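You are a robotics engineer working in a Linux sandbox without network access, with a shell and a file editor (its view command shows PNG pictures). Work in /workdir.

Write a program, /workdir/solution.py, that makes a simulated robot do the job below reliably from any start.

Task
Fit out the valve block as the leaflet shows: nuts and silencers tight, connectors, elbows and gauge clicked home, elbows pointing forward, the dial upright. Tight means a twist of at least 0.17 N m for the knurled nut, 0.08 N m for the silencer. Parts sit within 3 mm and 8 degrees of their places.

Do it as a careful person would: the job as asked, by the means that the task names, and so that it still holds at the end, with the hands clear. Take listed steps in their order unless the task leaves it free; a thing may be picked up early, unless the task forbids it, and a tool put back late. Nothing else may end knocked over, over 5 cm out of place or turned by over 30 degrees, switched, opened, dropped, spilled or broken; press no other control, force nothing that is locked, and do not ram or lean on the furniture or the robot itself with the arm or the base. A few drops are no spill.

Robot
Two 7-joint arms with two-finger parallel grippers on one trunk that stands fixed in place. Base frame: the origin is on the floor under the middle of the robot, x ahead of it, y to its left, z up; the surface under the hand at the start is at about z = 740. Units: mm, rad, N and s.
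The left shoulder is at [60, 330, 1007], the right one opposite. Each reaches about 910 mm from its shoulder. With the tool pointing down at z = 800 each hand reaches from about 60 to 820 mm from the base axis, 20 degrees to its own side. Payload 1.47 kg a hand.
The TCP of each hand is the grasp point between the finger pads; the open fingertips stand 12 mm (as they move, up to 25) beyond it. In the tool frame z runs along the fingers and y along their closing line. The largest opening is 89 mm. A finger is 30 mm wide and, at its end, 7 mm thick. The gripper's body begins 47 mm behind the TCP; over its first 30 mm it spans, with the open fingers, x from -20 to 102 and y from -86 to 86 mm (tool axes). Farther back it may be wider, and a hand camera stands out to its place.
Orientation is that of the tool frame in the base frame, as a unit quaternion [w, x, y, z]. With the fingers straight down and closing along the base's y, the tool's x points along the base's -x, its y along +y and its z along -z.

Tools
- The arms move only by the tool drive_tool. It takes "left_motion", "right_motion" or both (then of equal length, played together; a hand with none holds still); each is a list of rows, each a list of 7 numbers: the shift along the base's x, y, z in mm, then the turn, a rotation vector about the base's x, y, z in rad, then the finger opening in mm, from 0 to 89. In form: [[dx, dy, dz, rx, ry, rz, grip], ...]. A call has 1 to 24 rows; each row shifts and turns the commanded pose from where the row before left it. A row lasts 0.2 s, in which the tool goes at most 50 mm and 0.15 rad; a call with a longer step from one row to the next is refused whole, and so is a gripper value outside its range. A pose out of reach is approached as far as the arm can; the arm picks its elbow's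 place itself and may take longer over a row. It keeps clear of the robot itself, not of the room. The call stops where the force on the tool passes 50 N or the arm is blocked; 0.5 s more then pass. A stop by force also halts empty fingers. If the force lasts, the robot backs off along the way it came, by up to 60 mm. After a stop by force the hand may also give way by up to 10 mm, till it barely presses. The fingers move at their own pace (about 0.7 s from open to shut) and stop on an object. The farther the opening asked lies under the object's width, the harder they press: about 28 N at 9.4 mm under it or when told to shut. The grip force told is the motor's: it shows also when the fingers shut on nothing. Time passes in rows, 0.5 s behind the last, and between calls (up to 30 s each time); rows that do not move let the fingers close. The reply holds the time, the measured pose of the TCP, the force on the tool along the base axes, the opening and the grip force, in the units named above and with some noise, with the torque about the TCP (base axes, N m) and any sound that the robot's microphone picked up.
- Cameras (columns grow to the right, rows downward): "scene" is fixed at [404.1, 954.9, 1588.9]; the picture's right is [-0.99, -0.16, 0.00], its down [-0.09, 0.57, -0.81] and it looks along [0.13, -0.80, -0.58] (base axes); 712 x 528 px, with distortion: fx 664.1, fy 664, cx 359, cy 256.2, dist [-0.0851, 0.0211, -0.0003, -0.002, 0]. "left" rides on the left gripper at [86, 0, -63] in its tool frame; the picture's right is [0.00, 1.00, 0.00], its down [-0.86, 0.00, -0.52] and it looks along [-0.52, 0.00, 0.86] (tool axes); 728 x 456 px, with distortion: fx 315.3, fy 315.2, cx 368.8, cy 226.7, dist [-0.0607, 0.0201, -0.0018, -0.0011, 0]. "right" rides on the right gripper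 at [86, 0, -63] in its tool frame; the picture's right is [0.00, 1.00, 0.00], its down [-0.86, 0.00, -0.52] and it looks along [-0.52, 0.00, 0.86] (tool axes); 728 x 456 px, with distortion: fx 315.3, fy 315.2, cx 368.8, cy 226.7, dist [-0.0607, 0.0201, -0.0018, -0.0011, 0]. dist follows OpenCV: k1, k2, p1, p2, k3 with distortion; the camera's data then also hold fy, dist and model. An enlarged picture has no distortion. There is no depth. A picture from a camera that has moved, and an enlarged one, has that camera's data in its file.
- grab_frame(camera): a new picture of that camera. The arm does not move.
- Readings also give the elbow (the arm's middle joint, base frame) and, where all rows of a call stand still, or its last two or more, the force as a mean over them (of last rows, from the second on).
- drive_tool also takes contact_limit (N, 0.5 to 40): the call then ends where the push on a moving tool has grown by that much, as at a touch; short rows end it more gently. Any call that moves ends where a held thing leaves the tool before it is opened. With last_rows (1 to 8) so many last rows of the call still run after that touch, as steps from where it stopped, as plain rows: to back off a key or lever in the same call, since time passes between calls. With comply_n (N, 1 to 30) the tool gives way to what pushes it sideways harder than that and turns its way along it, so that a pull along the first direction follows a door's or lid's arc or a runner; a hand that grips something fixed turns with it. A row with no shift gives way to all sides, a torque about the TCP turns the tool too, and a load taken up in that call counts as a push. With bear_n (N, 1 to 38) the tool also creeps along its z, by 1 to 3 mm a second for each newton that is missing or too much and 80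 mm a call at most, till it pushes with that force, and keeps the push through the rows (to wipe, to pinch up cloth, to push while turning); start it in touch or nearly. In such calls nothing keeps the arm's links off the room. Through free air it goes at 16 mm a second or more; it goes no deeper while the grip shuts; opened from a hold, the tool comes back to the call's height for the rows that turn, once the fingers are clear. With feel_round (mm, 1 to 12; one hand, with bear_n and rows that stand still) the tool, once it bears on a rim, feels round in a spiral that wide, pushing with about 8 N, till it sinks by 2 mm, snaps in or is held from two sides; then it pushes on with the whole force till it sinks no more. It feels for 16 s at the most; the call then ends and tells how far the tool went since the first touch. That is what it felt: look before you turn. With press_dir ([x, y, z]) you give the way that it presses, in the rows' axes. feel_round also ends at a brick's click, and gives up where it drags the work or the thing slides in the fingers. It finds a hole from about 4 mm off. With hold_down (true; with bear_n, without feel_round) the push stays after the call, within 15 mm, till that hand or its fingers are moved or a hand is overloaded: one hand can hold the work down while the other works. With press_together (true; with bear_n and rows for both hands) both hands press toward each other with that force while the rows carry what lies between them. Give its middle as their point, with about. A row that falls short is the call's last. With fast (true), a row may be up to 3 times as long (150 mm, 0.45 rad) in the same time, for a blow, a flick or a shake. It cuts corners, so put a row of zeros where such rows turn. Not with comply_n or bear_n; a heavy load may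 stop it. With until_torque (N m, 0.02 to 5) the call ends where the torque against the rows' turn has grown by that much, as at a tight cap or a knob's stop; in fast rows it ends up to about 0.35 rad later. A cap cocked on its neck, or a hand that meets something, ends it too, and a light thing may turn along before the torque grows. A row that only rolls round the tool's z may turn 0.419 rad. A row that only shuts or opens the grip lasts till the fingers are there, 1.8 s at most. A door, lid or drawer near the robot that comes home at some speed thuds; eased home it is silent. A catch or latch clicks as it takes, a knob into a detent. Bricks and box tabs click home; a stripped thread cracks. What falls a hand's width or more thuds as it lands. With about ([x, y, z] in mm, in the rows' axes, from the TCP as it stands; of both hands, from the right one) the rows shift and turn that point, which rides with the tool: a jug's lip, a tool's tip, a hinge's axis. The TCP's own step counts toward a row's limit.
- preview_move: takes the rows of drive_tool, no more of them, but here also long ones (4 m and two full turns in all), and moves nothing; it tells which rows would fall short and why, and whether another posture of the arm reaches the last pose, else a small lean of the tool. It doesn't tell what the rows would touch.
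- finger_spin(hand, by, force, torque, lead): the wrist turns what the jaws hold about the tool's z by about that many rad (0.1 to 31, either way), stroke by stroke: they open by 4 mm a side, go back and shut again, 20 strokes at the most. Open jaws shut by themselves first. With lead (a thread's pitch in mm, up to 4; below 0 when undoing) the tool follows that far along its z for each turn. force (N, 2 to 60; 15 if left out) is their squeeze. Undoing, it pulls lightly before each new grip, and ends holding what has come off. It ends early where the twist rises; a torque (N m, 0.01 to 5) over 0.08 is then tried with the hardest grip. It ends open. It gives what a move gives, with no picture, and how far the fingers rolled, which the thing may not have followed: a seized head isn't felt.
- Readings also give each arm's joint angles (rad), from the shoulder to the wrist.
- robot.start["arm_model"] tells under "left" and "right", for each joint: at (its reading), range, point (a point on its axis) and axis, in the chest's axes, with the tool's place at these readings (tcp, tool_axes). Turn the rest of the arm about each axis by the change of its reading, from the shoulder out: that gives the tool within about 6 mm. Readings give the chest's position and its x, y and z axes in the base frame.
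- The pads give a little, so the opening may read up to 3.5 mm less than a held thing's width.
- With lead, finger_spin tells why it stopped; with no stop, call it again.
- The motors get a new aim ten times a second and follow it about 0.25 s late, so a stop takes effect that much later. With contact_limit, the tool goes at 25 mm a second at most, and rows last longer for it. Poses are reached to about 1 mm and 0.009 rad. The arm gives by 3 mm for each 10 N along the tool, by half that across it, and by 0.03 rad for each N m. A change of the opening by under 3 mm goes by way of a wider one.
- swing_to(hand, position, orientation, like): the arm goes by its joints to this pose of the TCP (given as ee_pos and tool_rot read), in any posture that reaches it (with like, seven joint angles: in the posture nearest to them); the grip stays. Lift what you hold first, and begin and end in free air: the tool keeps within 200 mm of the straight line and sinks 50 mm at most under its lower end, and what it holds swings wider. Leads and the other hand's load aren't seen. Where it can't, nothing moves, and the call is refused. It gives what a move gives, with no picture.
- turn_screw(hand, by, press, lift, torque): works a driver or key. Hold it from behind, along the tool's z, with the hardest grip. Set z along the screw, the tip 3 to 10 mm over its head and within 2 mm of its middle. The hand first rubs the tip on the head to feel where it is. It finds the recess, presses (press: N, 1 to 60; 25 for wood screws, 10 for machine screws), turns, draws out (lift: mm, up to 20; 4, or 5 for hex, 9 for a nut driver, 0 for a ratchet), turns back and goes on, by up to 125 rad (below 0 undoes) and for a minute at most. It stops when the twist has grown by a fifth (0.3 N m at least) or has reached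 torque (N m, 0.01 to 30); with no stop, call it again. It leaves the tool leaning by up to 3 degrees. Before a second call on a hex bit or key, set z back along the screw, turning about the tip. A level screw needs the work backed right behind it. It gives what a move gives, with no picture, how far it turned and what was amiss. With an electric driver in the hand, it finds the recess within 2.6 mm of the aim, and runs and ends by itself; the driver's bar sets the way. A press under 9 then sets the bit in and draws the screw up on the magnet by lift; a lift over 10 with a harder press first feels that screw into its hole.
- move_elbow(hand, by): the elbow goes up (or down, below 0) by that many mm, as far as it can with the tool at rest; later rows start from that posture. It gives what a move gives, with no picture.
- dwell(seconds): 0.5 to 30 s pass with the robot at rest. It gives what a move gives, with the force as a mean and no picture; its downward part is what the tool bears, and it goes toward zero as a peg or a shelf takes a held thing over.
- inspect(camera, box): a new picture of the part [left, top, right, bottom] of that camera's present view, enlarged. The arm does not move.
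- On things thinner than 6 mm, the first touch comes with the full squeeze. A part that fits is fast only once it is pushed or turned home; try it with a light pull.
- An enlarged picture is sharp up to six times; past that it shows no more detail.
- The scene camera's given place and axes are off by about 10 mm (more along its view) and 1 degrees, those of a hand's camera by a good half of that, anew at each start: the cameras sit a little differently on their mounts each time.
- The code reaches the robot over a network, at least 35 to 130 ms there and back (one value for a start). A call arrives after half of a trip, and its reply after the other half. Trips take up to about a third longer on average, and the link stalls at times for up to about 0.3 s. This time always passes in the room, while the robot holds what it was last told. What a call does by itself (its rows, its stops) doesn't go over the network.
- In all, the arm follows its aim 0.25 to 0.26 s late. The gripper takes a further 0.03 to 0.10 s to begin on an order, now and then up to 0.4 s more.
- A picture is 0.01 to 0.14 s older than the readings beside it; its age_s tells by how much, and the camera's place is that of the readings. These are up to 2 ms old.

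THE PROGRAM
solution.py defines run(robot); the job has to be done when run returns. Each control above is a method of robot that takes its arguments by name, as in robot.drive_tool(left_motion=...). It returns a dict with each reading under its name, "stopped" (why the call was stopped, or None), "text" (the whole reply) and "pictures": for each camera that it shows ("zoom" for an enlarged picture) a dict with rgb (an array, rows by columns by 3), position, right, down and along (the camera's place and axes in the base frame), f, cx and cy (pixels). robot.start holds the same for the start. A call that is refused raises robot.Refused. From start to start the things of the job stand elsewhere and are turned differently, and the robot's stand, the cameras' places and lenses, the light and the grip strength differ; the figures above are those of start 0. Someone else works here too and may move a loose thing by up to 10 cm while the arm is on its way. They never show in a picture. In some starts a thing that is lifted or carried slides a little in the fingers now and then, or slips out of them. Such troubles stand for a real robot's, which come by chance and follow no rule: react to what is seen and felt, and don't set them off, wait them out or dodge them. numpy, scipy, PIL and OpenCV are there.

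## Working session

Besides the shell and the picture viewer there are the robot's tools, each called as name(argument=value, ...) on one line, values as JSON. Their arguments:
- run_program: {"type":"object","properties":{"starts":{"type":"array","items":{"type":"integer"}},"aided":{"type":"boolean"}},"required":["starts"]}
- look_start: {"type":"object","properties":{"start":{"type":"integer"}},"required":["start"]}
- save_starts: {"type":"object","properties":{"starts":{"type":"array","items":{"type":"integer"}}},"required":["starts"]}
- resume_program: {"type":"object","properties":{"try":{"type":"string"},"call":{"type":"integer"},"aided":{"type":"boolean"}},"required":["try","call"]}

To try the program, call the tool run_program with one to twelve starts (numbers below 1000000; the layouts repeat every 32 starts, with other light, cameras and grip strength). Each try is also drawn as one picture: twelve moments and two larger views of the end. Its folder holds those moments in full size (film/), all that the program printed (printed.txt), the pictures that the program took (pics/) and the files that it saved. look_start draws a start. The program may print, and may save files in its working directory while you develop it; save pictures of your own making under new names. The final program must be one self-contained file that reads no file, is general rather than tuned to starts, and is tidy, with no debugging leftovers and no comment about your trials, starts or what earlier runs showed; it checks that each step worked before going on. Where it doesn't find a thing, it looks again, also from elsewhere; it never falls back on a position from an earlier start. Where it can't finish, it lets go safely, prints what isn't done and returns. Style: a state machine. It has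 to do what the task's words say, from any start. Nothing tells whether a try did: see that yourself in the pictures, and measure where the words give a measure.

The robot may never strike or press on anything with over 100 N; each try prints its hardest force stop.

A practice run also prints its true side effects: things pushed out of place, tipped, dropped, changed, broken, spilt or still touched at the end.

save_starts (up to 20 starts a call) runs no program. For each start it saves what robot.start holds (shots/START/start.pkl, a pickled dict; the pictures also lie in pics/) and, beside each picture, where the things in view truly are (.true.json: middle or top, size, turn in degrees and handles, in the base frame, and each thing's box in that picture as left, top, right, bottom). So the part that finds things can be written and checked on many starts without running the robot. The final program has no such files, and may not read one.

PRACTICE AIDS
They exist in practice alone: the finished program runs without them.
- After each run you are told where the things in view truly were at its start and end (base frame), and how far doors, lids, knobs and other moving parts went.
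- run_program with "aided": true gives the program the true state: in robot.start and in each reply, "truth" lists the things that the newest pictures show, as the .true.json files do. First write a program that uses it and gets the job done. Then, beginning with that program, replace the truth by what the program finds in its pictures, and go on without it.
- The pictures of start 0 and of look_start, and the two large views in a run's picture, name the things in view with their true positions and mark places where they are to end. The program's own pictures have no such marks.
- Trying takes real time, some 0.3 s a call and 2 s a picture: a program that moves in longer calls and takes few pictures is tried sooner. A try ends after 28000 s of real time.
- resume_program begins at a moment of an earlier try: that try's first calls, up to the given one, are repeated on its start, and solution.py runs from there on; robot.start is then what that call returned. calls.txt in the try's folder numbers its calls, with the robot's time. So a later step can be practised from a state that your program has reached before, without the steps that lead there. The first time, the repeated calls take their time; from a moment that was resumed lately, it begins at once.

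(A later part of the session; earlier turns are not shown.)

```bash
cd /workdir; cat src/j_room.py src/l_find.py src/l_world.py src/o_scout.py
```

```text
# --------------------------------------------------------------------------------- obstacles

class Relief:
    """The height of whatever stands on the bench, over a square round a point."""

    def __init__(self, items, centre, radius, cell, floor=BENCH_Z):
        self.cell, self.corner = cell, np.asarray(centre[:2], float) - radius
        size = int(2 * radius / cell) + 1
        self.heights = np.full((size, size), floor, np.float32)
        self.grown = {0: self.heights}
        for shape, pose in items:
            for solid in shape.solids:
                self.add(solid, pose)

    def plus(self, items):
        """A new relief with more things on it."""
        relief = copy.copy(self)
        relief.heights = self.heights.copy()
        relief.grown = {0: relief.heights}
        for shape, pose in items:
            for solid in shape.solids:
                relief.add(solid, pose)
        return relief

    def add(self, solid, pose):
        cells = (apply(pose, solid.corners)[:, :2] - self.corner) / self.cell
        low = np.maximum(np.floor(cells.min(0)), 0).astype(int)
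        high = np.minimum(np.ceil(cells.max(0)) + 1, len(self.heights)).astype(int)
        if (high <= low).any():
            return
        planes = (solid.planes @ inverse(pose)).astype(np.float32)
        xs, ys = (np.float32(self.corner[k] + self.cell * np.arange(low[k], high[k])) for k in (0, 1))
        slack = 0.35 * self.cell * norm(planes[:, :2]) - planes[:, 3]
        rise = np.where(np.abs(planes[:, 2]) < 1e-4, 1e-4, planes[:, 2])
        levels = (slack - planes[:, 0] * xs[:, None, None] - planes[:, 1] * ys[:, None]) / rise
        top, bottom = levels[..., rise > 0].min(2), levels[..., rise < 0].max(2)
        patch = self.heights[low[0]:high[0], low[1]:high[1]]
        np.maximum(patch, np.where(top >= bottom, top, -999), out=patch)

    def at(self, points, margin=0):
        """The greatest height within a margin to the side of each point."""
        if margin not in self.grown:
            reach = np.arange(-int(margin / self.cell), int(margin / self.cell) + 1) * self.cell
            kernel = (np.hypot(*np.meshgrid(reach, reach)) <= margin + 0.01).astype(np.uint8)
            self.grown[margin] = cv2.dilate(self.heights, kernel)
        cells = np.clip((points[..., :2] - self.corner) / self.cell + 0.5, 0, len(self.heights) - 1).astype(np.int32)
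        return self.grown[margin][cells[..., 0], cells[..., 1]]

    def clears(self, points, margin, over):
        """For rows of points: whether all of a row stand clear of the relief."""
        return (points[..., 2] - self.at(points, margin)).min(-1) >= over


def spread_out(poses, points):
    """The same points at each of many poses."""
    return np.float32(points) @ np.float32(poses[:, :3, :3]).transpose(0, 2, 1) + np.float32(poses[:, None, :3, 3])


def distance_to(items, points):
    """About how far points, in an array of any shape, lie from the nearest of some items."""
    flat = points.reshape(-1, 3)
    return np.min([shape.distances(apply(inverse(pose), flat)).min(0) for shape, pose in items], 0).reshape(
        points.shape[:-1])


# ------------------------------------------------------------------------- finding the parts

CHANCE = np.random.default_rng(0)
ANY_TURNS = Rotation.from_quat(CHANCE.normal(size=(2500, 4))).as_matrix()
LEVEL_SPREAD = (3, 3, 0.5, 0.002, 0.002, 0.15)
FREE_SPREAD = (3, 3, 3, 0.15, 0.15, 0.15)


def coverage(kind, turns, centres, evidence):
    """For many placings of a part: the area by which it explains the views better, and the area in sight."""
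    points, colours, areas = kind.looks
    turns, centres = np.float32(turns), np.float32(centres)
    gains, in_sight = np.zeros((2, len(turns)))
    for seen in evidence:
        sides = (np.einsum("nab,na->nb", turns, np.float32(seen.view.eye) - centres) @ kind.SIDES.T).argmax(1)
        pixels, shown = seen.locate((points[sides] - kind.heart) @ turns.transpose(0, 2, 1) + centres[:, None])
        gains += areas[sides] * (seen.gain(colours[sides], pixels) * shown).mean(1)
        in_sight += areas[sides] * shown.mean(1)
    return gains, in_sight


def agreement(kind, pose, evidence):
    """How well a part at a pose explains the views, from -1 to 1. None where too little of it is in sight."""
    gains, in_sight = coverage(kind, pose[None, :3, :3], apply(pose, kind.heart)[None], evidence)
    return gains[0] / in_sight[0] if in_sight[0] > 0.55 * kind.looks[2].mean() else None


def depth_below(kind, turns):
    """How far a part reaches down from its heart."""
    return -((kind.tips - kind.heart) @ turns[:, 2].T).min(0)


def climb(kind, turns, centres, evidence, ground=None):
    """The best poses that a random search reaches from given placings. On a ground, they only slide and spin."""
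    def settle(turns, centres):
        lowest = depth_below(kind, turns)
        if ground is None:
            centres[:, 2] = np.maximum(centres[:, 2], BENCH_Z - 0.5 + lowest)
        else:
            level = ground.at(centres)
            in_hole = (turns[:, 2, 2] > 0.9) & (level > RACK_TOP - 1)
            centres[:, 2] = level + np.where(in_hole, kind.heart[2], lowest)
        return coverage(kind, turns, centres, evidence)[0]

    tries = 20
    runners, free, steps = (30, np.ones(6), (3.5, 3, 2.5, 2, 1.5, 1.2, 0.8)) if ground is None else \
        (10, np.array([1, 1, 0, 0, 0, 1]), (3.5, 2.5, 1.6, 1.0))
    best = np.argsort(-settle(turns, centres))[:runners]
    for step in steps:
        moves = CHANCE.normal(size=(len(best), tries, 6)) * step * free
        moves[:, 0] = 0
        turns = Rotation.from_rotvec(moves[..., 3:].reshape(-1, 3) / 16).as_matrix() @ np.repeat(turns[best], tries, 0)
        centres = (centres[best, None] + moves[..., :3]).reshape(-1, 3)
        scores = settle(turns, centres)
        best = scores.reshape(-1, tries).argmax(1) + np.arange(0, len(scores), tries)
    return [frame(turns[k], centres[k] - turns[k] @ kind.heart) for k in best[np.argsort(-scores[best])]]


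def difference(kind, pose, other):
    """How far the part at one pose is shifted and turned from the part at another, symmetry aside."""
    apart = norm(apply(pose, kind.shape.centre) - apply(other, kind.shape.centre))
    between = inverse(other) @ pose
    tilt = math.acos(np.clip(between[2, 2], -1, 1))
    spin = wrap(heading((align(between[:3, 2], Z) @ between)[:3, 0]), kind.period) if kind.period else 0.0
    return apart, math.hypot(tilt, spin)


@dataclass(eq=False)
class Part:
    kind: Kind
    pose: np.ndarray
    level: bool = True          # it rests on a level face
    agreement: float = 1.0
    support: float = 1.0
    seat: object = None         # where it is fitted

    @property
    def heart(self):
        return apply(self.pose, self.kind.heart)

    @property
    def item(self):
        return self.kind.shape, self.pose

    @property
    def merit(self):
        return 0.6 * self.agreement + self.support + (0.07 if self.kind.holes else 0.2) * self.level

    @property
    def likely(self):
        return self.agreement > 0.12 and self.support > 0.62 and 0.6 * self.agreement + self.support > 0.85

    def intrudes(self, items):
        """Whether its body would stand inside something else."""
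        points = self.kind.looks[0].reshape(-1, 3)[::37]
        return (distance_to(items, apply(self.pose, points[points[:, 2] > 0])) < -2.5).mean() > 0.03


def read_dial(pose, views):
    """The gauge's pose, turned about its axis so that the needle lies where the views show it."""
    angles = np.radians(np.arange(360))
    spokes = np.arange(4, 12, 0.5)[:, None, None] * np.stack([np.cos(angles), np.sin(angles), 0 * angles], 1)
    points, redness = apply(pose, spokes + 16 * Z), np.zeros(360)
    for view in views:
        if unit(view.eye - pose[:3, 3]) @ pose[:3, 2] > 0.3:
            red = np.clip(tones(view.sample(view.rgb, points), view.tint)[1] - 0.15, 0, 0.6)
            redness += view.scale_at(pose[:3, 3]) * (red * view.shows(view.project(points))).mean(0)
    if redness.max() < 0.1:
        return pose
    weights = np.maximum(redness - redness.max() / 2, 0) * (np.cos(angles - angles[redness.argmax()]) > 0.97)
    return pose @ turn((np.angle(weights @ np.exp(1j * angles)) - NEEDLE) * Z)


def fit_part(kind, guess, views, *settings):
    fit = fit_edges(kind.shape, guess, views, *settings)
    if kind.shape is GAUGE:
        fit.pose = read_dial(fit.pose, views)
    return fit


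def fit_in_hand(kind, held, view, width):
    """How a part sits between the pads: about as it was taken, unless the picture shows that it slid."""
    fingers, axes = [(finger_shape(width), view.tool)], np.kron(np.eye(2), view.tool[:3, :3])
    firm, slack = (axes @ np.diag(np.square(spread)) @ axes.T
                   for spread in ((1.5, 0.5, 0.5, 0.004, 0.02, 0.02), (5, 0.5, 5, 0.004, 0.15, 0.02)))

    def fit(guess, spread, reaches=(2, 1.3, 0.8, 0.5, 0.3), count=300):
        return fit_part(kind, guess, [view], reaches, spread, count, fingers, True)

    taken, slid = fit(view.tool @ held, firm), fit(view.tool @ held, slack)
    if max(taken.support, slid.support) < 0.8:
        starts = [fit(view.tool @ shift(x, 0, z) @ turn(angle * Y) @ held, slack, (2.5, 1.5, 0.8), 120)
                  for x in range(-9, 10, 3) for z in (-3, 2, 7, 12) for angle in (-0.25, 0, 0.25)]
        slid = fit(max(starts, key=lambda start: start.support).pose, slack)
    return slid if slid.support > taken.support + 0.06 else taken


def sharpen(kind, pose, level, evidence, blockers):
    """The part that a rough pose leads to, made exact by its edges."""
    views = [seen.view for seen in evidence[:4]]
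    fit = fit_part(kind, pose, views, (2, 1.3, 0.8, 0.5), LEVEL_SPREAD if level else FREE_SPREAD, 160, blockers)
    return Part(kind, fit.pose, level, agreement(kind, fit.pose, evidence) or -1.0, fit.support)


def find_at(kind, spot, evidence, ground, blockers, known=None):
    """The part that suits the views best near a spot. known: what was found there before."""
    def placings(turns, reach):
        centres = spot + CHANCE.uniform(-reach, reach, (len(turns), 3)) * kind.shape.radius
        centres[:, 2] = ground.at(centres) + depth_below(kind, turns) + CHANCE.uniform(0, 6, len(turns))
        return turns, centres

    def convincing():
        return finds and max(find.merit for find in finds) > 1.3

    finds = [sharpen(kind, known.pose, known.level, evidence, blockers)] if known else []
    if not convincing():
        yaws = Rotation.from_rotvec(np.arange(500)[:, None] * Z * 2.4).as_matrix()
        turns = np.vstack([yaws @ rest[:3, :3] for rest in (UPRIGHT, *kind.rests)])
        finds.append(sharpen(kind, climb(kind, *placings(turns, 0.3), evidence[:3], ground)[0], True, evidence, blockers))
    if not convincing():
        poses = [find.pose for find in finds]
        for pose in climb(kind, *placings(ANY_TURNS, 0.2), evidence[:3]):
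            if len(poses) < len(finds) + 3 and all(difference(kind, pose, other)[1] > 0.3 for other in poses[len(finds):]):
                poses.append(pose)
        finds += [sharpen(kind, pose, False, evidence, blockers) for pose in poses]
    return max(finds, key=lambda find: find.merit)


def hints(kind, evidence, spots):
    """How strongly the views show the kind's colours, unexplained, over each of a grid of spots."""
    width = 0.2 * kind.looks[2].mean() ** 0.5 / norm(spots[1, 0, :2] - spots[0, 0, :2])
    layers = []
    for share in (0.5, 0.9):
        above = np.float32(spots + share * np.ptp(kind.tips @ kind.rests[0][2, :3]) * Z)
        gains, counts = np.zeros((2, *spots.shape[:2]), np.float32)
        for seen in evidence:
            pixels, shown = seen.locate(above)
            gains += shown * np.max([seen.gain(PALETTE.index(colour), pixels) for colour in kind.colours], 0)
            counts += shown
        layers.append(cv2.GaussianBlur(np.where(counts > 0, gains / np.maximum(counts, 1), -0.5), (0, 0), width))
    return np.max(layers, 0)


def best_views(evidence, point, count):
    """The views that show a point, the closest and steepest first."""
    around = np.float32(point + 12 * np.vstack([np.eye(3), -np.eye(3)[:2]]))
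    shares = [seen.locate(around)[1].mean() for seen in evidence]
    order = sorted(range(len(evidence)), key=lambda k: -shares[k] ** 2 * evidence[k].view.scale_at(point)
                   * unit(evidence[k].view.eye - point)[2])
    return [evidence[k] for k in order[:count] if shares[k] > 0.5]


def find_all(kind, evidence, spots, ground, blockers, tries):
    """The parts of a kind that the views show over some spots and that are not yet known, the best first."""
    strengths, finds = hints(kind, evidence, spots), []
    for _ in range(tries):
        cell = np.unravel_index(strengths.argmax(), strengths.shape)
        if strengths[cell] < 0.1:
            break
        near = best_views(evidence, spots[cell] + 12 * Z, 5)
        strengths[norm((spots - spots[cell])[..., :2]) < kind.shape.radius] = -1
        if near:
            find = find_at(kind, spots[cell], near, ground, blockers)
            if find.likely and not find.intrudes(blockers + [other.item for other in finds]):
                finds.append(find)
                strengths[norm((spots - find.heart)[..., :2]) < kind.shape.radius] = -1
    return sorted(finds, key=lambda find: -find.merit)


# --------------------------------------------------------------------------- what stands where

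class World:
    """What is known of the bench: the furnishings, and the parts that are not in a hand."""

    def __init__(self):
        self.leaflet, self.trays, self.ground, self.bare = None, {}, None, None
        self.parts = []
        self.overview_key, self.overview_relief = None, None

    def tall(self):
        """What the arms must keep away from. Till the leaflet is found, it may stand anywhere behind the block."""
        leaflets = [self.leaflet] if self.leaflet is not None else [shift(110, y, BENCH_Z) for y in (-120, 300)]
        return [(ROOM, HERE)] + [(LEAFLET, pose) for pose in leaflets]

    def furnishings(self):
        trays = [(TRAYS[colour], pose) for colour, pose in self.trays.items()]
        return [(BENCH, HERE), (FIXTURE, HERE), (BYSTANDERS, HERE)] + self.tall() + trays

    def items(self, without=()):
        return self.furnishings() + [part.item for part in self.parts if part not in without]

    def loose(self, kind=None):
        return [part for part in self.parts if part.seat is None and kind in (None, part.kind)]

    def overview(self):
        """A coarse relief for moves through the air. It allows for a loose part at any place."""
        fitted = [part.item for part in self.parts if part.seat]
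        if self.overview_key != len(fitted):
            self.overview_key = len(fitted)
            self.overview_relief = Relief([(FIXTURE, HERE), (BYSTANDERS, HERE)] + fitted, (0, 0), 640, 6.0, BENCH_Z + 56)
        return self.overview_relief

    def lay_out(self, views):
        """Finds the leaflet and the trays."""
        leaflet = find_leaflet(views)
        self.leaflet = self.leaflet if leaflet is None else leaflet
        for colour in TRAYS:
            pose = find_tray(views, colour)
            if pose is not None:
                self.trays[colour] = pose
        self.ground = Relief([(FIXTURE, HERE)] + [(TRAYS[colour], pose) for colour, pose in self.trays.items()],
                             (0, 60), 500, 2.0)
        self.bare = Relief(self.furnishings()[1:], (0, 50), 600, 1.5)

    def relief(self, without=()):
        """A fine relief for work close to things."""
        return self.bare.plus(part.item for part in self.parts if part not in without)

    def headroom(self, tool, opening, load=None):
        """How far the tool must rise for the pads and their load to be clear over all that is near them."""
        points = pad_points(round(opening))
        points = apply(tool, points if load is None else np.vstack([points, load]))
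        relief = Relief(self.items(), tool[:3, 3], 90, 1.5)
        tops = relief.at(points, 9)
        return max((tops - points[:, 2])[tops < 100].max(initial=-9) + 7, 0)

    def update(self, views, centre, radius, target=None, held=()):
        """Brings the loose parts round a point up to date. A target is measured anew, and given back if still there."""
        fixed = self.items(without=self.loose())
        evidence = [Evidence(view, fixed) for view in views]
        scores = {part: agreement(part.kind, part.pose, best_views(evidence, part.heart, 3))
                  for part in self.loose() if part is not target and norm(part.heart - centre) < radius + 80}
        self.parts = [part for part in self.parts if part is not target and (scores.get(part) or 1) > 0.05]
        confirmed = [part for part in self.loose() if scores.get(part)]
        self.paint(evidence, [part for part in self.loose() if part in scores])
        if target:
            near = best_views(evidence, target.heart, 3)
            again = near and find_at(target.kind, target.heart, near, self.ground, self.items(), target)
            target = again if again and again.likely else None
            if target:
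                self.parts.append(target)
                confirmed.append(target)
                self.paint(evidence, [target])
        spots = self.spots(centre, radius)
        for kind in KINDS.values():
            self.add_finds(kind, evidence, spots, confirmed, kind.count - sum(part.kind is kind for part in held))
        return target

    def spots(self, centre, radius):
        """A grid of points on the ground round a point."""
        xs, ys = (np.arange(max(middle - radius, low), min(middle + radius, high), 3.0)
                  for middle, low, high in zip(centre, (-272, -402), (340, 560)))
        spots = level_grid(xs, ys, 0)
        spots[..., 2] = self.ground.at(spots)
        return spots

    def add_finds(self, kind, evidence, spots, confirmed, count):
        """Adds the parts that the views newly show. One too many means that a part out of sight was moved here."""
        room = count - sum(part.kind is kind and bool(part.seat or part in confirmed) for part in self.parts)
        finds = find_all(kind, evidence, spots, self.ground, self.items(), room + 2)[:room] if room > 0 else []
        for find in finds:
            if sum(part.kind is kind for part in self.parts) >= count:
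                if find.support < 0.75:
                    continue
                unseen = [part for part in self.loose(kind) if part not in confirmed and part not in finds]
                self.parts.remove(min(unseen, key=lambda part: norm(part.heart - find.heart)))
            self.parts.append(find)
        self.paint(evidence, [find for find in finds if find in self.parts])

    @staticmethod
    def paint(evidence, parts):
        for seen in evidence if parts else ():
            seen.paint([part.item for part in parts])


# ------------------------------------------------------------------------------ looking about

def off_axis(cameras, point):
    return norm(np.cross(cameras[:, :3, 2], unit(point - cameras[:, :3, 3])))


class Scout:
    """Finds out with the hand cameras where everything is."""

    def __init__(self, world, pilot):
        self.world, self.pilot = world, pilot

    def nearest_first(self, point):
        return self.pilot.arms[::-1] if point[1] > 170 else self.pilot.arms

    def view_by_either(self, point, span, distances, cost):
        return next(filter(None, (self.pilot.look(arm, point, span, distances, cost) for arm in self.nearest_first(point))), None)

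    def top_view(self, arm, point, span=330, distance=300):
        return self.pilot.look(arm, np.array(point, float), span, (distance, distance + 40), lambda cameras: (
            3 * norm(unit(cameras[:, :3, 3] - point) - Z) + np.abs(cameras[:, 0, 0]) + 2 * off_axis(cameras, point)))

    def slant_view(self, arm, yaw, lean):
        """The block and the rack, seen with the tool turned and leant by about so much."""
        point = np.array([-65.0, 20 + 40 * arm.side, 0])
        wanted = turn(arm.side * yaw * Z) @ turn(lean * Y) @ DOWN @ CAMERA_IN_TOOL
        return self.pilot.look(arm, point, 280, (260,), lambda cameras: (
            3 * norm(turn_of(cameras @ inverse(wanted))) + 2 * off_axis(cameras, point)))

    def close_views(self, point, count, span=110):
        """Near views of a point from different sides, past what stands round it."""
        relief, views = self.world.relief(), []

        def cost(cameras):
            lines = unit(cameras[:, :3, 3] - point)
            blocked = ~relief.clears(point + lines[:, None] * np.arange(35, 110, 8)[:, None], 7.5, 0)
            alike = sum(np.abs(lines[:, :2] @ unit(view.eye - point)[:2]) for view in views)
            return (2 * off_axis(cameras, point) + 4 * np.abs(lines[:, 2] - 0.85) + 2 * blocked + 4 * alike
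                    + 0.004 * norm(cameras[:, :3, 3] - point) + CHANCE.uniform(0, 0.1, len(cameras)))

        for _ in range(count):
            views += filter(None, [self.view_by_either(point, span, (180, 220, 270), cost)])
        return views

    def sweep(self, arm, jitter=0.0):
        """Views from above of the arm's half of the bench."""
        rows = (100, 300) if arm.side > 0 else (-100, -290)
        spots = [(x, y, BENCH_Z) for k, y in enumerate(rows) for x in (-170, -30, 110)[::1 - 2 * k]]
        views = [self.top_view(arm, spot + CHANCE.uniform(-jitter, jitter, 3) * (1, 1, 0)) for spot in spots]
        return list(filter(None, views))

    def find_block(self):
        """Puts the block's frame roughly in place."""
        arms = self.pilot.arms
        views = itertools.chain((arm.first_picture() for arm in arms),
                                (self.top_view(arm, (-60, y, 0), 500, 380) for arm in arms for y in (0, 120, -120)))
        fit = next(filter(None, (view and sight_fixture(view, 200) for view in views)), None)
        if not fit:
            raise Setback("the valve block is not in sight")
        base = inverse(shift(*fit.pose[:2, 3]) @ turn(heading(fit.pose[:3, 0]) * Z)) @ arms[0].base
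        for arm in arms:
            arm.set_stand(base, arm.mount)

    def survey(self):
        """Calibrates the cameras on the block, and finds the leaflet, the trays and the parts."""
        self.find_block()
        slant, steep, sightings = [], [], []
        for arm in self.pilot.arms:
            for count, (yaw, lean) in enumerate(((0, 0.04), (1.57, 0.54), (3.14, 0.24), (4.6, 0.24), (0.8, 0.3), (2.3, 0.3))):
                if count < 4 or sum(view.arm is arm for view, _ in sightings) < 3:
                    view = self.slant_view(arm, yaw, lean)
                    slant += filter(None, [view])
                    sightings += self.sightings([view])
            if not any(view.arm is arm for view, _ in sightings):
                raise Setback(f"the {arm.hand} camera does not see the valve block")
            steep += self.sweep(arm)
        calibrate(sightings + self.sightings(steep), self.pilot.arms)
        for arm in self.pilot.arms:
            arm.tint = camera_tint([view for view in slant + steep if view.arm is arm])
        for view in slant + steep:
            view.settle()
        self.world.lay_out(steep)
        self.world.update(slant + steep, np.zeros(3), 600)

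    @staticmethod
    def sightings(views):
        fits = [(view, sight_fixture(view, 30)) for view in views if view]
        return [(view, fit) for view, fit in fits if fit]

    def read_leaflet(self):
        """The elbows' colours, from left to right."""
        if self.world.leaflet is None:
            raise Setback("the leaflet is not in sight")
        point = apply(self.world.leaflet, ELBOWS_ON_PAGE.mean(0))
        for yaw in (0, 0.5, -0.5):
            facing = apply(turn(yaw * Z), (-0.62, 0, 0.78))
            view = self.view_by_either(point, 160, (260, 320), lambda cameras: (
                3 * norm(unit(cameras[:, :3, 3] - point) - facing) + 2 * off_axis(cameras, point)))
            colours = view and read_elbow_colours(view, self.world.leaflet)
            if colours:
                return colours
        raise Setback("the leaflet cannot be read")

    def search(self, kind, places):
        """Looks for a part of a kind: round some places first, then all over the bench."""
        known = len(self.world.loose(kind))
        for place in places:
            place = np.array([*place[:2], BENCH_Z])
            view = next(filter(None, (self.top_view(arm, place) for arm in self.nearest_first(place))), None)
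            if view:
                self.world.update([view], place, 220)
            if len(self.world.loose(kind)) > known:
                return
        self.world.update([view for arm in self.pilot.arms for view in self.sweep(arm, 45)], np.zeros(3), 600)
```

```bash
cd /workdir; cat src/xdev.py tmp/lib.py tmp/sb.sh tmp/lg.sh tmp/v.py tmp/z.py tmp/ed.py tmp/plan.py tmp/pall.sh; cat src/i_chain.py
```

```text
# ---- dev tail
import pickle,time,traceback,os
np.set_printoptions(suppress=True,precision=2,linewidth=200)
_log=open('log.txt','w'); _print=print; _J=[]; _S=['']; _N=[0,0]; _EV=[]; _T0=time.time(); _LIMIT=4200
def log(*a): _log.write(' '.join(('%.2f'%x if isinstance(x,(float,np.floating)) else str(x)) for x in a)+'\n'); _log.flush()
def print(*a): log('!!',*a)
class Spy:
    def __init__(s,r): s.r=r; s.start=r.start; s.Refused=r.Refused
    def __getattr__(s,name):
        def f(**kw):
            _N[0]+=1
            if _N[0]>2200 or time.time()-_T0>_LIMIT: raise RuntimeError('dev limit')
            try: r=getattr(s.r,name)(**kw)
            except s.r.Refused as e: log('   REFUSED',name,e); raise
            _N[1]=r.get('t',_N[1])
            if name=='inspect': return r
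            h=kw.get('hand') or ('left' if 'left_motion' in kw else 'right'); j=_J[0]; a=j.pilot.arms[h=='left']
            w,x,y,z=r[h+'_tool_rot']; T=a.base@frame(Rotation.from_quat([x,y,z,w]).as_matrix(),r[h+'_ee_pos'])
            L=[l for l in r['text'].split('\n') if l and not l.startswith(('left_','right_','chest','t:','right joints','left joints','stopped'))]
            opts={k:v for k,v in kw.items() if k in('contact_limit','bear_n','feel_round','by','until_torque','torque')}
            rel='' if j.held is None or j.goal is None else 'rel %s'%((T@j.held)[:3,3]-j.goal[:3,3])
            log('   ',_N[0],name[:5],h[0],opts or '','t%.0f'%r['t'],T[:3,3].round(1),rel,'F',np.array(r[h+'_contact_force']),'Tz',r[h+'_ft_torque'][2],'w',r[h+'_width'],'q7 %.1f'%r[h+'_joint angles'][6],'STOP '+re.sub(r'stopped in | \(.* hand\)|the force on the tool changed.*','',r['stopped']) if r['stopped'] else '','| '+' / '.join(L) if L else '')
            return r
        return f
def _wrap(name):
    f=getattr(Job,name)
    def g(s):
        log('#',name,s.seat,'call',_N[0],'cpu %.0f'%time.process_time())
        _S[0]=name; r=f(s)
        if name=='survey':
            log('parts',[(p.kind.name,p.heart.round().tolist(),round(float(p.merit),2)) for p in s.world.parts]); log('colours',[q.kind.name for q in s.seats[14:18]])
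        if name=='examine' and s.move:
            m=s.move; l=[np.degrees(math.acos(np.clip(-(P@m.tool)[2,2],-1,1))) for P in (s.part.pose,m.goal)]
            log('  part',s.part.heart,'tilt %.0f'%np.degrees(math.acos(min(1,s.part.pose[2,2]))),s.part.level,s.part.agreement,s.part.support,'move',m.arm.hand,m.purpose,m.width,m.gaps,'lean',np.round(l),'tool',m.tool[:3,3],'goal',m.goal[:3,3])
        if name in('survey','choose','finish'):
            pickle.dump(dict(ev=_EV,start={k:v for k,v in s.pilot.arms[0].robot.start.items() if k!='pictures'},base=s.pilot.arms[0].base,mounts=[a.mount for a in s.pilot.arms],tints=[a.tint for a in s.pilot.arms],leaflet=s.world.leaflet,trays=s.world.trays),open('ev.pkl','wb'))
        return r
    setattr(Job,name,g)
for _n in STATES: _wrap(_n)
_pic=Arm.picture
def _picture(s,t,span):
    v=_pic(s,t,span); v.call=_N[0]; j=_J[0]
    _EV.append(dict(what='view',call=v.call,hand=s.hand,told=v.told,f=v.focal,c=v.middle,opening=v.opening,parts=[(p.kind.name,p.pose,p.level,bool(p.seat)) for p in j.world.parts],seat=str(j.seat)))
    log('    pic',v.call,s.hand[0],'eye',v.eye.round(),'at',np.round(t)); return v
Arm.picture=_picture
_fit=fit_edges
def fit_edges(shape,guess,views,reaches,spread,count=300,blockers=(),in_hand=False):
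    f=_fit(shape,guess,views,reaches,spread,count,blockers,in_hand); j=_J[0]
    if j.seats and hasattr(views[0],'call') and (f.support>0.6 or _S[0] not in('examine','search','recover')):
        name=next((k.name for k in KINDS.values() if k.shape is shape),'fixture'); R=views[0].tool[:3,:3] if in_hand else np.eye(3)
        at=apply(inverse(guess),j.goal[:3,3]) if shape is FIXTURE and j.goal is not None else shape.centre
        _EV.append(dict(what='fit',calls=[v.call for v in views],name=name,guess=guess,pose=f.pose,support=f.support,in_hand=in_hand,width=j.move and j.move.width))
        log('    fit',name,'hand' if in_hand else len(views),f.support,(apply(f.pose,at)-apply(guess,at))@R,np.degrees(turn_of(f.pose@inverse(guess))@R))
    return f
def run(robot):
    j=Job.__new__(Job); _J.append(j); j.__init__(Spy(robot))
    try: j.run()
    except Exception: log(traceback.format_exc()); _print(traceback.format_exc()[-600:])
    _print('t %.0f cpu %.0f calls %d'%(_N[1],time.process_time(),_N[0]),'effort',{str(k)[4:].replace(' at y = ',''):v for k,v in j.effort.items() if v>2},'left',[str(q)[4:] for q in j.seats if not q.part])
import os; os.environ['OMP_NUM_THREADS']='1'
import glob,pickle,sys,time,json
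for _f in sorted(glob.glob('/workdir/src/[a-w]_*.py')): exec(compile(open(_f).read(),_f,'exec'))
sys.path.insert(0,'/workdir')
from mont import mont
np.set_printoptions(suppress=True,precision=2,linewidth=170)
if 'colour_drop' not in globals():
    def colour_drop(view,profile,colours): return 1.0
def undist(c):
    if 'dist' not in c: return c
    K=np.array([[c['f'],0,c['cx']],[0,c['fy'],c['cy']],[0,0,1]]); K2=K.copy(); K2[1,1]=c['f']
    return {**c,'rgb':cv2.undistort(c['rgb'],K,np.array(c['dist']),None,K2)}
def draw(v,items,gamma=0.7,count=300,in_hand=False,im=None):
    if im is None: im=(255*(v.rgb/255.)**gamma).astype('u1')
    for shape,pose in items:
        P,_,_=outline(v,shape,pose,count,in_hand=in_hand)
        for p in v.project(P): cv2.circle(im,(int(round(p[0]*16)),int(round(p[1]*16))),10,(0,255,0),-1,cv2.LINE_AA,4)
    return im
class NoRobot:
    def __init__(s,n): s.start=pickle.load(open(f'/workdir/shots/{n}/start.pkl','rb'))
def load(n):
    F,M,rec=pickle.load(open(f'/workdir/data/{n}.pkl','rb')); rob=NoRobot(n)
    arms={h:Arm(rob,h) for h in M}
    for h,a in arms.items(): a.set_stand(inverse(F),M[h]); a.opening=89
    vs=[View({**r['pic'],'rgb':cv2.imdecode(r['pic']['rgb'],1)},arms[r['hand']]) for r in rec]
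    for a in arms.values(): a.tint=camera_tint([v for v in vs if v.arm is a])
    for v in vs: v.settle()
    return F,vs,[r['tag'] for r in rec]
def save_world(w,f): pickle.dump((w.leaflet,w.trays,[(p.kind.name,p.pose,p.level) for p in w.parts]),open(f,'wb'))
def load_world(n):
    w=World(); w.leaflet,w.trays,ps=pickle.load(open(f'/workdir/tmp/found{n}.pkl','rb')); w.parts=[Part(KINDS[a],p,l) for a,p,l in ps]
    w.ground=Relief([(FIXTURE,HERE)]+[(TRAYS[c],p) for c,p in w.trays.items()],(0,60),500,2.0); w.bare=Relief(w.furnishings()[1:],(0,50),600,1.5); return w
def truth(n):
    T={}
    for c in ('scene','left','right'):
        for t in json.load(open(f'/workdir/shots/{n}/pics/000_{c}.true.json'))['things']: T[(t['name'],tuple(t['centre']))]=t
    return list(T.values())
def mosaic(vs,z=-30,xs=np.arange(-300,380,1.),ys=np.arange(-450,560,1.)):
    G=level_grid(xs[::-1],ys[::-1],z); best=np.full(G.shape[:2],-1.); out=np.zeros(G.shape,'u1')
    for v in vs:
        w=unit(v.eye-G)[...,2]*(v.sample(v.clear,G)>0)-0.01; m=w>best; best[m]=w[m]; out[m]=v.sample(v.rgb,G)[m]
    return out
class Run:
    """A finished try, for looking into offline."""
    def __init__(s,d):
        s.d=d if os.path.isdir(d) else '/workdir/runs/'+d; s.n=int(d.split('start')[1]); s.__dict__.update(pickle.load(open(s.d+'/ev.pkl','rb')))
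        s.views={e['call']:e for e in s.ev if e['what']=='view'}; s.fits=[e for e in s.ev if e['what']=='fit']
        s.files=sorted(glob.glob(s.d+'/pics/*_zoom.png'),key=lambda f:int(os.path.basename(f).split('_')[0]))
        s.w=World(); s.w.leaflet,s.w.trays=s.leaflet,s.trays
        rob=NoRobot(0)
        if hasattr(s,'start'): rob.start={**s.start,'pictures':rob.start['pictures']}
        s.p=Pilot(rob,s.w)
        for a,m,t in zip(s.p.arms,s.mounts,s.tints): a.set_stand(s.base,m); a.tint=t
        s.w.ground=Relief([(FIXTURE,HERE)]+[(TRAYS[c],p) for c,p in s.trays.items()],(0,60),500,2.0); s.w.bare=Relief(s.w.furnishings()[1:],(0,50),600,1.5)
        s.pl=Planner(s.w,s.p); s.seats=leaflet_steps(['blue','red','blue','red'])
    def at(s,call):
        e=s.views[min(c for c in s.views if c>=call)]; s.w.parts=[Part(KINDS[a],p,l,seat=f or None) for a,p,l,f in e['parts']]; s.w.overview_key=None
        for q in s.seats: q.part=next((p for p in s.w.parts if p.seat and p.kind is q.kind and norm((p.pose-q.pose)[:3,3])<5),None)
        return next((q for q in s.seats if str(q)==e['seat']),None)
    def near(s,pt): return min(s.w.parts,key=lambda p:norm((p.heart-np.r_[pt[:2],0])[:2]))
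    def view(s,call):
        e=s.views[call]; a=s.p.arms[e['hand']=='left']; a.opening=e['opening']; t=e['told']
        rgb=cv2.imread(s.files[sorted(s.views).index(call)])[...,::-1].copy()
        return View(dict(rgb=rgb,f=e['f'],cx=e['c'][0],cy=e['c'][1],position=t[:3,3],right=t[:3,0],down=t[:3,1],along=t[:3,2]),a)
#!/bin/sh
# setbacks of runs, repeated lines folded
for d in "$@"; do echo "== $d"; grep -nE '^!!|REFUSED|Error' runs/$d/log.txt | grep -v '!! check' | sed 's/!! the //; s/ at y = /@/' | awk -F: '{k=$2 $3; if(!(k in n)){o[++c]=k; f[k]=$1}; n[k]++} END{for(i=1;i<=c;i++) print f[o[i]], o[i], (n[o[i]]>1? "x" n[o[i]]:"")}' | cut -c1-150 | head -${N:-14}; done
#!/bin/sh
sed -n "$2" runs/$1/log.txt | sed 's/ the [a-z ]* at y = -\?[0-9]* call/ call/; s/ cpu [0-9]*//; s/contact_limit/cl/; s/  */ /g; s/\[ /[/g; s/ q7 [-0-9.]*//; s/ Tz [-0-9.]*//' | cut -c1-${W:-200}
# v.py run:call ... -> montage of the pictures with the last fit(s) made in each
exec(open('/workdir/tmp/lib.py').read())
ims=[]; R={}
for a in sys.argv[1:]:
    d,cs=a.split(':'); r=R.get(d) or R.setdefault(d,Run(d))
    for c in cs.split(','):
        c=min(k for k in r.views if k>=int(c)); v=r.view(c); im=(255*(v.rgb/255.)**0.6).astype('u1'); txt=''
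        fs=[f for f in r.fits if f['calls'][0]==c and f['name']!='fixture']
        for f in sorted(fs,key=lambda f:-f['support'])[:1]:
            draw(v,[(KINDS[f['name']].shape,f['pose'])],in_hand=f['in_hand'],im=im,count=120); txt=' %.2f'%f['support']
        cv2.putText(im,'%s %d%s'%(d[4:],c,txt),(30,30),0,0.8,(255,255,0),2); ims.append(im)
mont(ims,'/workdir/tmp/m.png',3 if len(ims)>4 else 2,int(os.environ.get('W',520)),label=False)
# z.py run:call -> zoomed crops round the fitted part
exec(open('/workdir/tmp/lib.py').read())
ims=[]; R={}; S=int(os.environ.get('S',380))
for a in sys.argv[1:]:
    d,cs=a.split(':'); r=R.get(d) or R.setdefault(d,Run(d))
    for c in cs.split(','):
        c=min(k for k in r.views if k>=int(c)); v=r.view(c)
        f=max([f for f in r.fits if f['calls'][0]==c and f['name']!='fixture'],key=lambda f:f['in_hand']+f['support']); sh=KINDS[f['name']].shape
        P=v.project(apply(f['pose'],sh.corners)); m=(P.min(0)+P.max(0))/2; k=S/(np.ptp(P,axis=0).max()*1.25)
        A=np.array([[k,0,S/2-k*m[0]],[0,k,S/2-k*m[1]]]); im=cv2.warpAffine((255*(v.rgb/255.)**0.7).astype('u1'),A,(S,S),flags=cv2.INTER_CUBIC)
        for p in v.project(outline(v,sh,f['pose'],200,in_hand=f['in_hand'])[0])*k+A[:,2]: cv2.circle(im,(int(p[0]*16),int(p[1]*16)),12,(255,0,255),-1,cv2.LINE_AA,4)
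        cv2.putText(im,'%s %d %.2f'%(d[4:],c,f['support']),(5,20),0,0.6,(255,255,0),1); ims.append(im)
mont(ims,'/workdir/tmp/m.png',4,None,label=False)
def sub(f,*pairs):
    f='/workdir/'+f; s=open(f).read()
    for a,b in pairs:
        assert a in s,(f,a)
        s=s.replace(a,b)
    open(f,'w').write(s)
def cut(f,a,b,new):
    f='/workdir/'+f; s=open(f).read(); i=s.index(a); j=len(s) if b is None else s.index(b,i)
    open(f,'w').write(s[:i]+new+s[j:])
exec(open('tmp/lib.py').read())
def setup(n):
    F,M,rec=pickle.load(open(f'/workdir/data/{n}.pkl','rb')); w=load_world(n); p=Pilot(NoRobot(n),w)
    for a in p.arms: a.set_stand(inverse(F),M[a.hand])
    return w,p,Planner(w,p)
if __name__=='__main__':
  for n in map(int,sys.argv[1:]):
    w,p,pl=setup(n); t=time.time(); line=''; cnt=0
    for seat in leaflet_steps(['blue','red','blue','red']):
        part=max(w.loose(seat.kind),key=lambda q:q.heart[1]); line+=' '+seat.kind.name[0]+':'
        for k in range(5):
            m=pl.plan(part,seat); cnt+=1
            if not m: line+='NONE%s'%part.heart.round(); break
            T=part.pose@m.tool; U=m.goal@m.tool
            l1,l2=np.degrees(np.arccos(-np.clip([T[2,2],U[2,2]],-1,1)))
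            line+=m.arm.hand[0].upper()+m.purpose[0]+('(w%g)'%m.width if 'elb' in part.kind.name and m.width not in(14,26.6) else '')+('%d/%d'%(l1+.5,l2+.5) if max(l1,l2)>1 else '')+('' if m.gaps[0]==6 else '[%g]'%m.gaps[0])
            if not p.above(m.arm,T,(80,110,140),opening=40) or not p.above(m.arm,U,(80,110,140),opening=40): line+='!'
            part.pose=raised(m.goal,(RACK_TOP-m.goal[2,3])*(m.purpose=="hole"))
            if m.purpose=='fit': break
        part.pose=seat.pose; part.seat=seat; seat.part=part
    print(n,cnt,'%.0fs'%(time.time()-t),line)
(python3 tmp/plan.py 0 2 3 4 5 > tmp/o1 2>&1 & python3 tmp/plan.py 6 7 8 9 10 11 > tmp/o2 2>&1; wait); cat tmp/o1 tmp/o2
# -------------------------------------------------------------------------------- kinematics

# Balls that cover the right arm's links: link, place from the shoulder with all joints at 0, radius.
ARM_BALLS = np.array([(1, 0, 85, 0, 62), (1, 0, 75, 70, 55), (1, 0, 30, 140, 55), (2, 0, 0, 200, 55),
                      (2, 52.5, 5, 293, 62), (3, 52.5, -75, 293, 55), (3, 20, -65, 350, 52),
                      (3, -10, -25, 400, 52), (4, -25, 0, 470, 48), (4, -25, -45, 530, 38),
                      (4, -25, -80, 580, 35), (4, -25, -72, 635, 42), (5, -25, 5, 635, 50),
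                      (5, -101, 0, 635, 46), (5, -101, 0, 690, 42)])


class Chain:
    """The seven joints of an arm. Its methods take many postures or poses at a time."""

    def __init__(self, model, chest, side):
        self.limits = np.array(model["range"]) + (0.1, -0.1)
        self.limits[3, 0], self.limits[4] = 0.7, (-1.9, 1.9)
        self.set_joints(unit(np.array(model["axis"])) @ chest[:3, :3].T, apply(chest, model["point"]))
        undo = self.links(-np.array([model["at"]]))[0]
        tool = frame(Rotation.from_matrix(np.array(model["tool_axes"]).T).as_matrix(), model["tcp"])
        self.tool = undo[6] @ chest @ tool
        self.set_joints(np.einsum("jab,jb->ja", undo[:, :3, :3], self.axes),
                        np.einsum("jab,jb->ja", undo[:, :3, :3], self.points) + undo[:, :3, 3])
        self.shoulder = self.points[1]
        self.ball_places = self.shoulder + ARM_BALLS[:, 1:4] * (1, -side, 1)

    def set_joints(self, axes, points):
        self.axes, self.points = axes, points
        self.twists = np.zeros((7, 4, 4))
        self.twists[:, :3, :3] = np.cross(np.eye(3), axes[:, None])
        self.twists[:, :3, 3] = np.cross(points, axes)

    def links(self, joints):
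        """How each link is moved from where it lies with all joints at 0."""
        angles = joints[..., None, None]
        moved = np.eye(4) + np.sin(angles) * self.twists + (1 - np.cos(angles)) * (self.twists @ self.twists)
        for k in range(1, 7):
            moved[:, k] = moved[:, k - 1] @ moved[:, k]
        return moved

    def tool_poses(self, joints):
        return self.links(joints)[:, 6] @ self.tool

    def balls(self, joints):
        moved = self.links(joints)[:, ARM_BALLS[:, 0].astype(int)]
        return np.einsum("nkab,kb->nka", moved[..., :3, :3], self.ball_places) + moved[..., :3, 3]

    def solve(self, poses, swivel=0.0):
        """Postures for poses of the tool, with the third joint at swivel, and which of them exist."""
        free = [0, 1, 3, 4, 5]
        outward = poses[:, :3, 3] - 200 * poses[:, :3, 2] - self.shoulder
        joints = np.tile([0.0, 0.0, swivel, 2.0, 0.0, 1.0, 0.0], (len(poses), 1))
        joints[:, 0] = np.arctan2(outward[:, 1], outward[:, 0]) * self.axes[0, 2] - swivel
        for _ in range(18):
            links = self.links(joints)
            tools = links[:, 6] @ self.tool
            errors = np.hstack([(poses[:, :3, 3] - tools[:, :3, 3]) / 300, poses[:, :3, 2] - tools[:, :3, 2]])
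            links = links[:, free]
            axes = np.einsum("njab,jb->nja", links[..., :3, :3], self.axes[free])
            points = np.einsum("njab,jb->nja", links[..., :3, :3], self.points[free]) + links[..., :3, 3]
            slopes = np.concatenate([np.cross(axes, tools[:, None, :3, 3] - points) / 300,
                                     np.cross(axes, tools[:, None, :3, 2])], 2)
            steps = np.linalg.solve(slopes @ slopes.transpose(0, 2, 1) + 2e-3 * np.eye(5), slopes @ errors[..., None])
            joints[:, free] += steps[..., 0] / np.maximum(1, np.abs(steps).max(1) / 0.5)
            joints = np.clip(joints, *self.limits.T)
        roll = np.einsum("nab,na->nb", tools[:, :3, :2], poses[:, :3, 0])
        joints[:, 6] = np.arctan2(roll[:, 1], roll[:, 0]) * np.sign(self.axes[6] @ self.tool[:3, 2])
        return joints, (norm(errors) < 0.004) & (np.abs(joints[:, 6]) < self.limits[6, 1])
```

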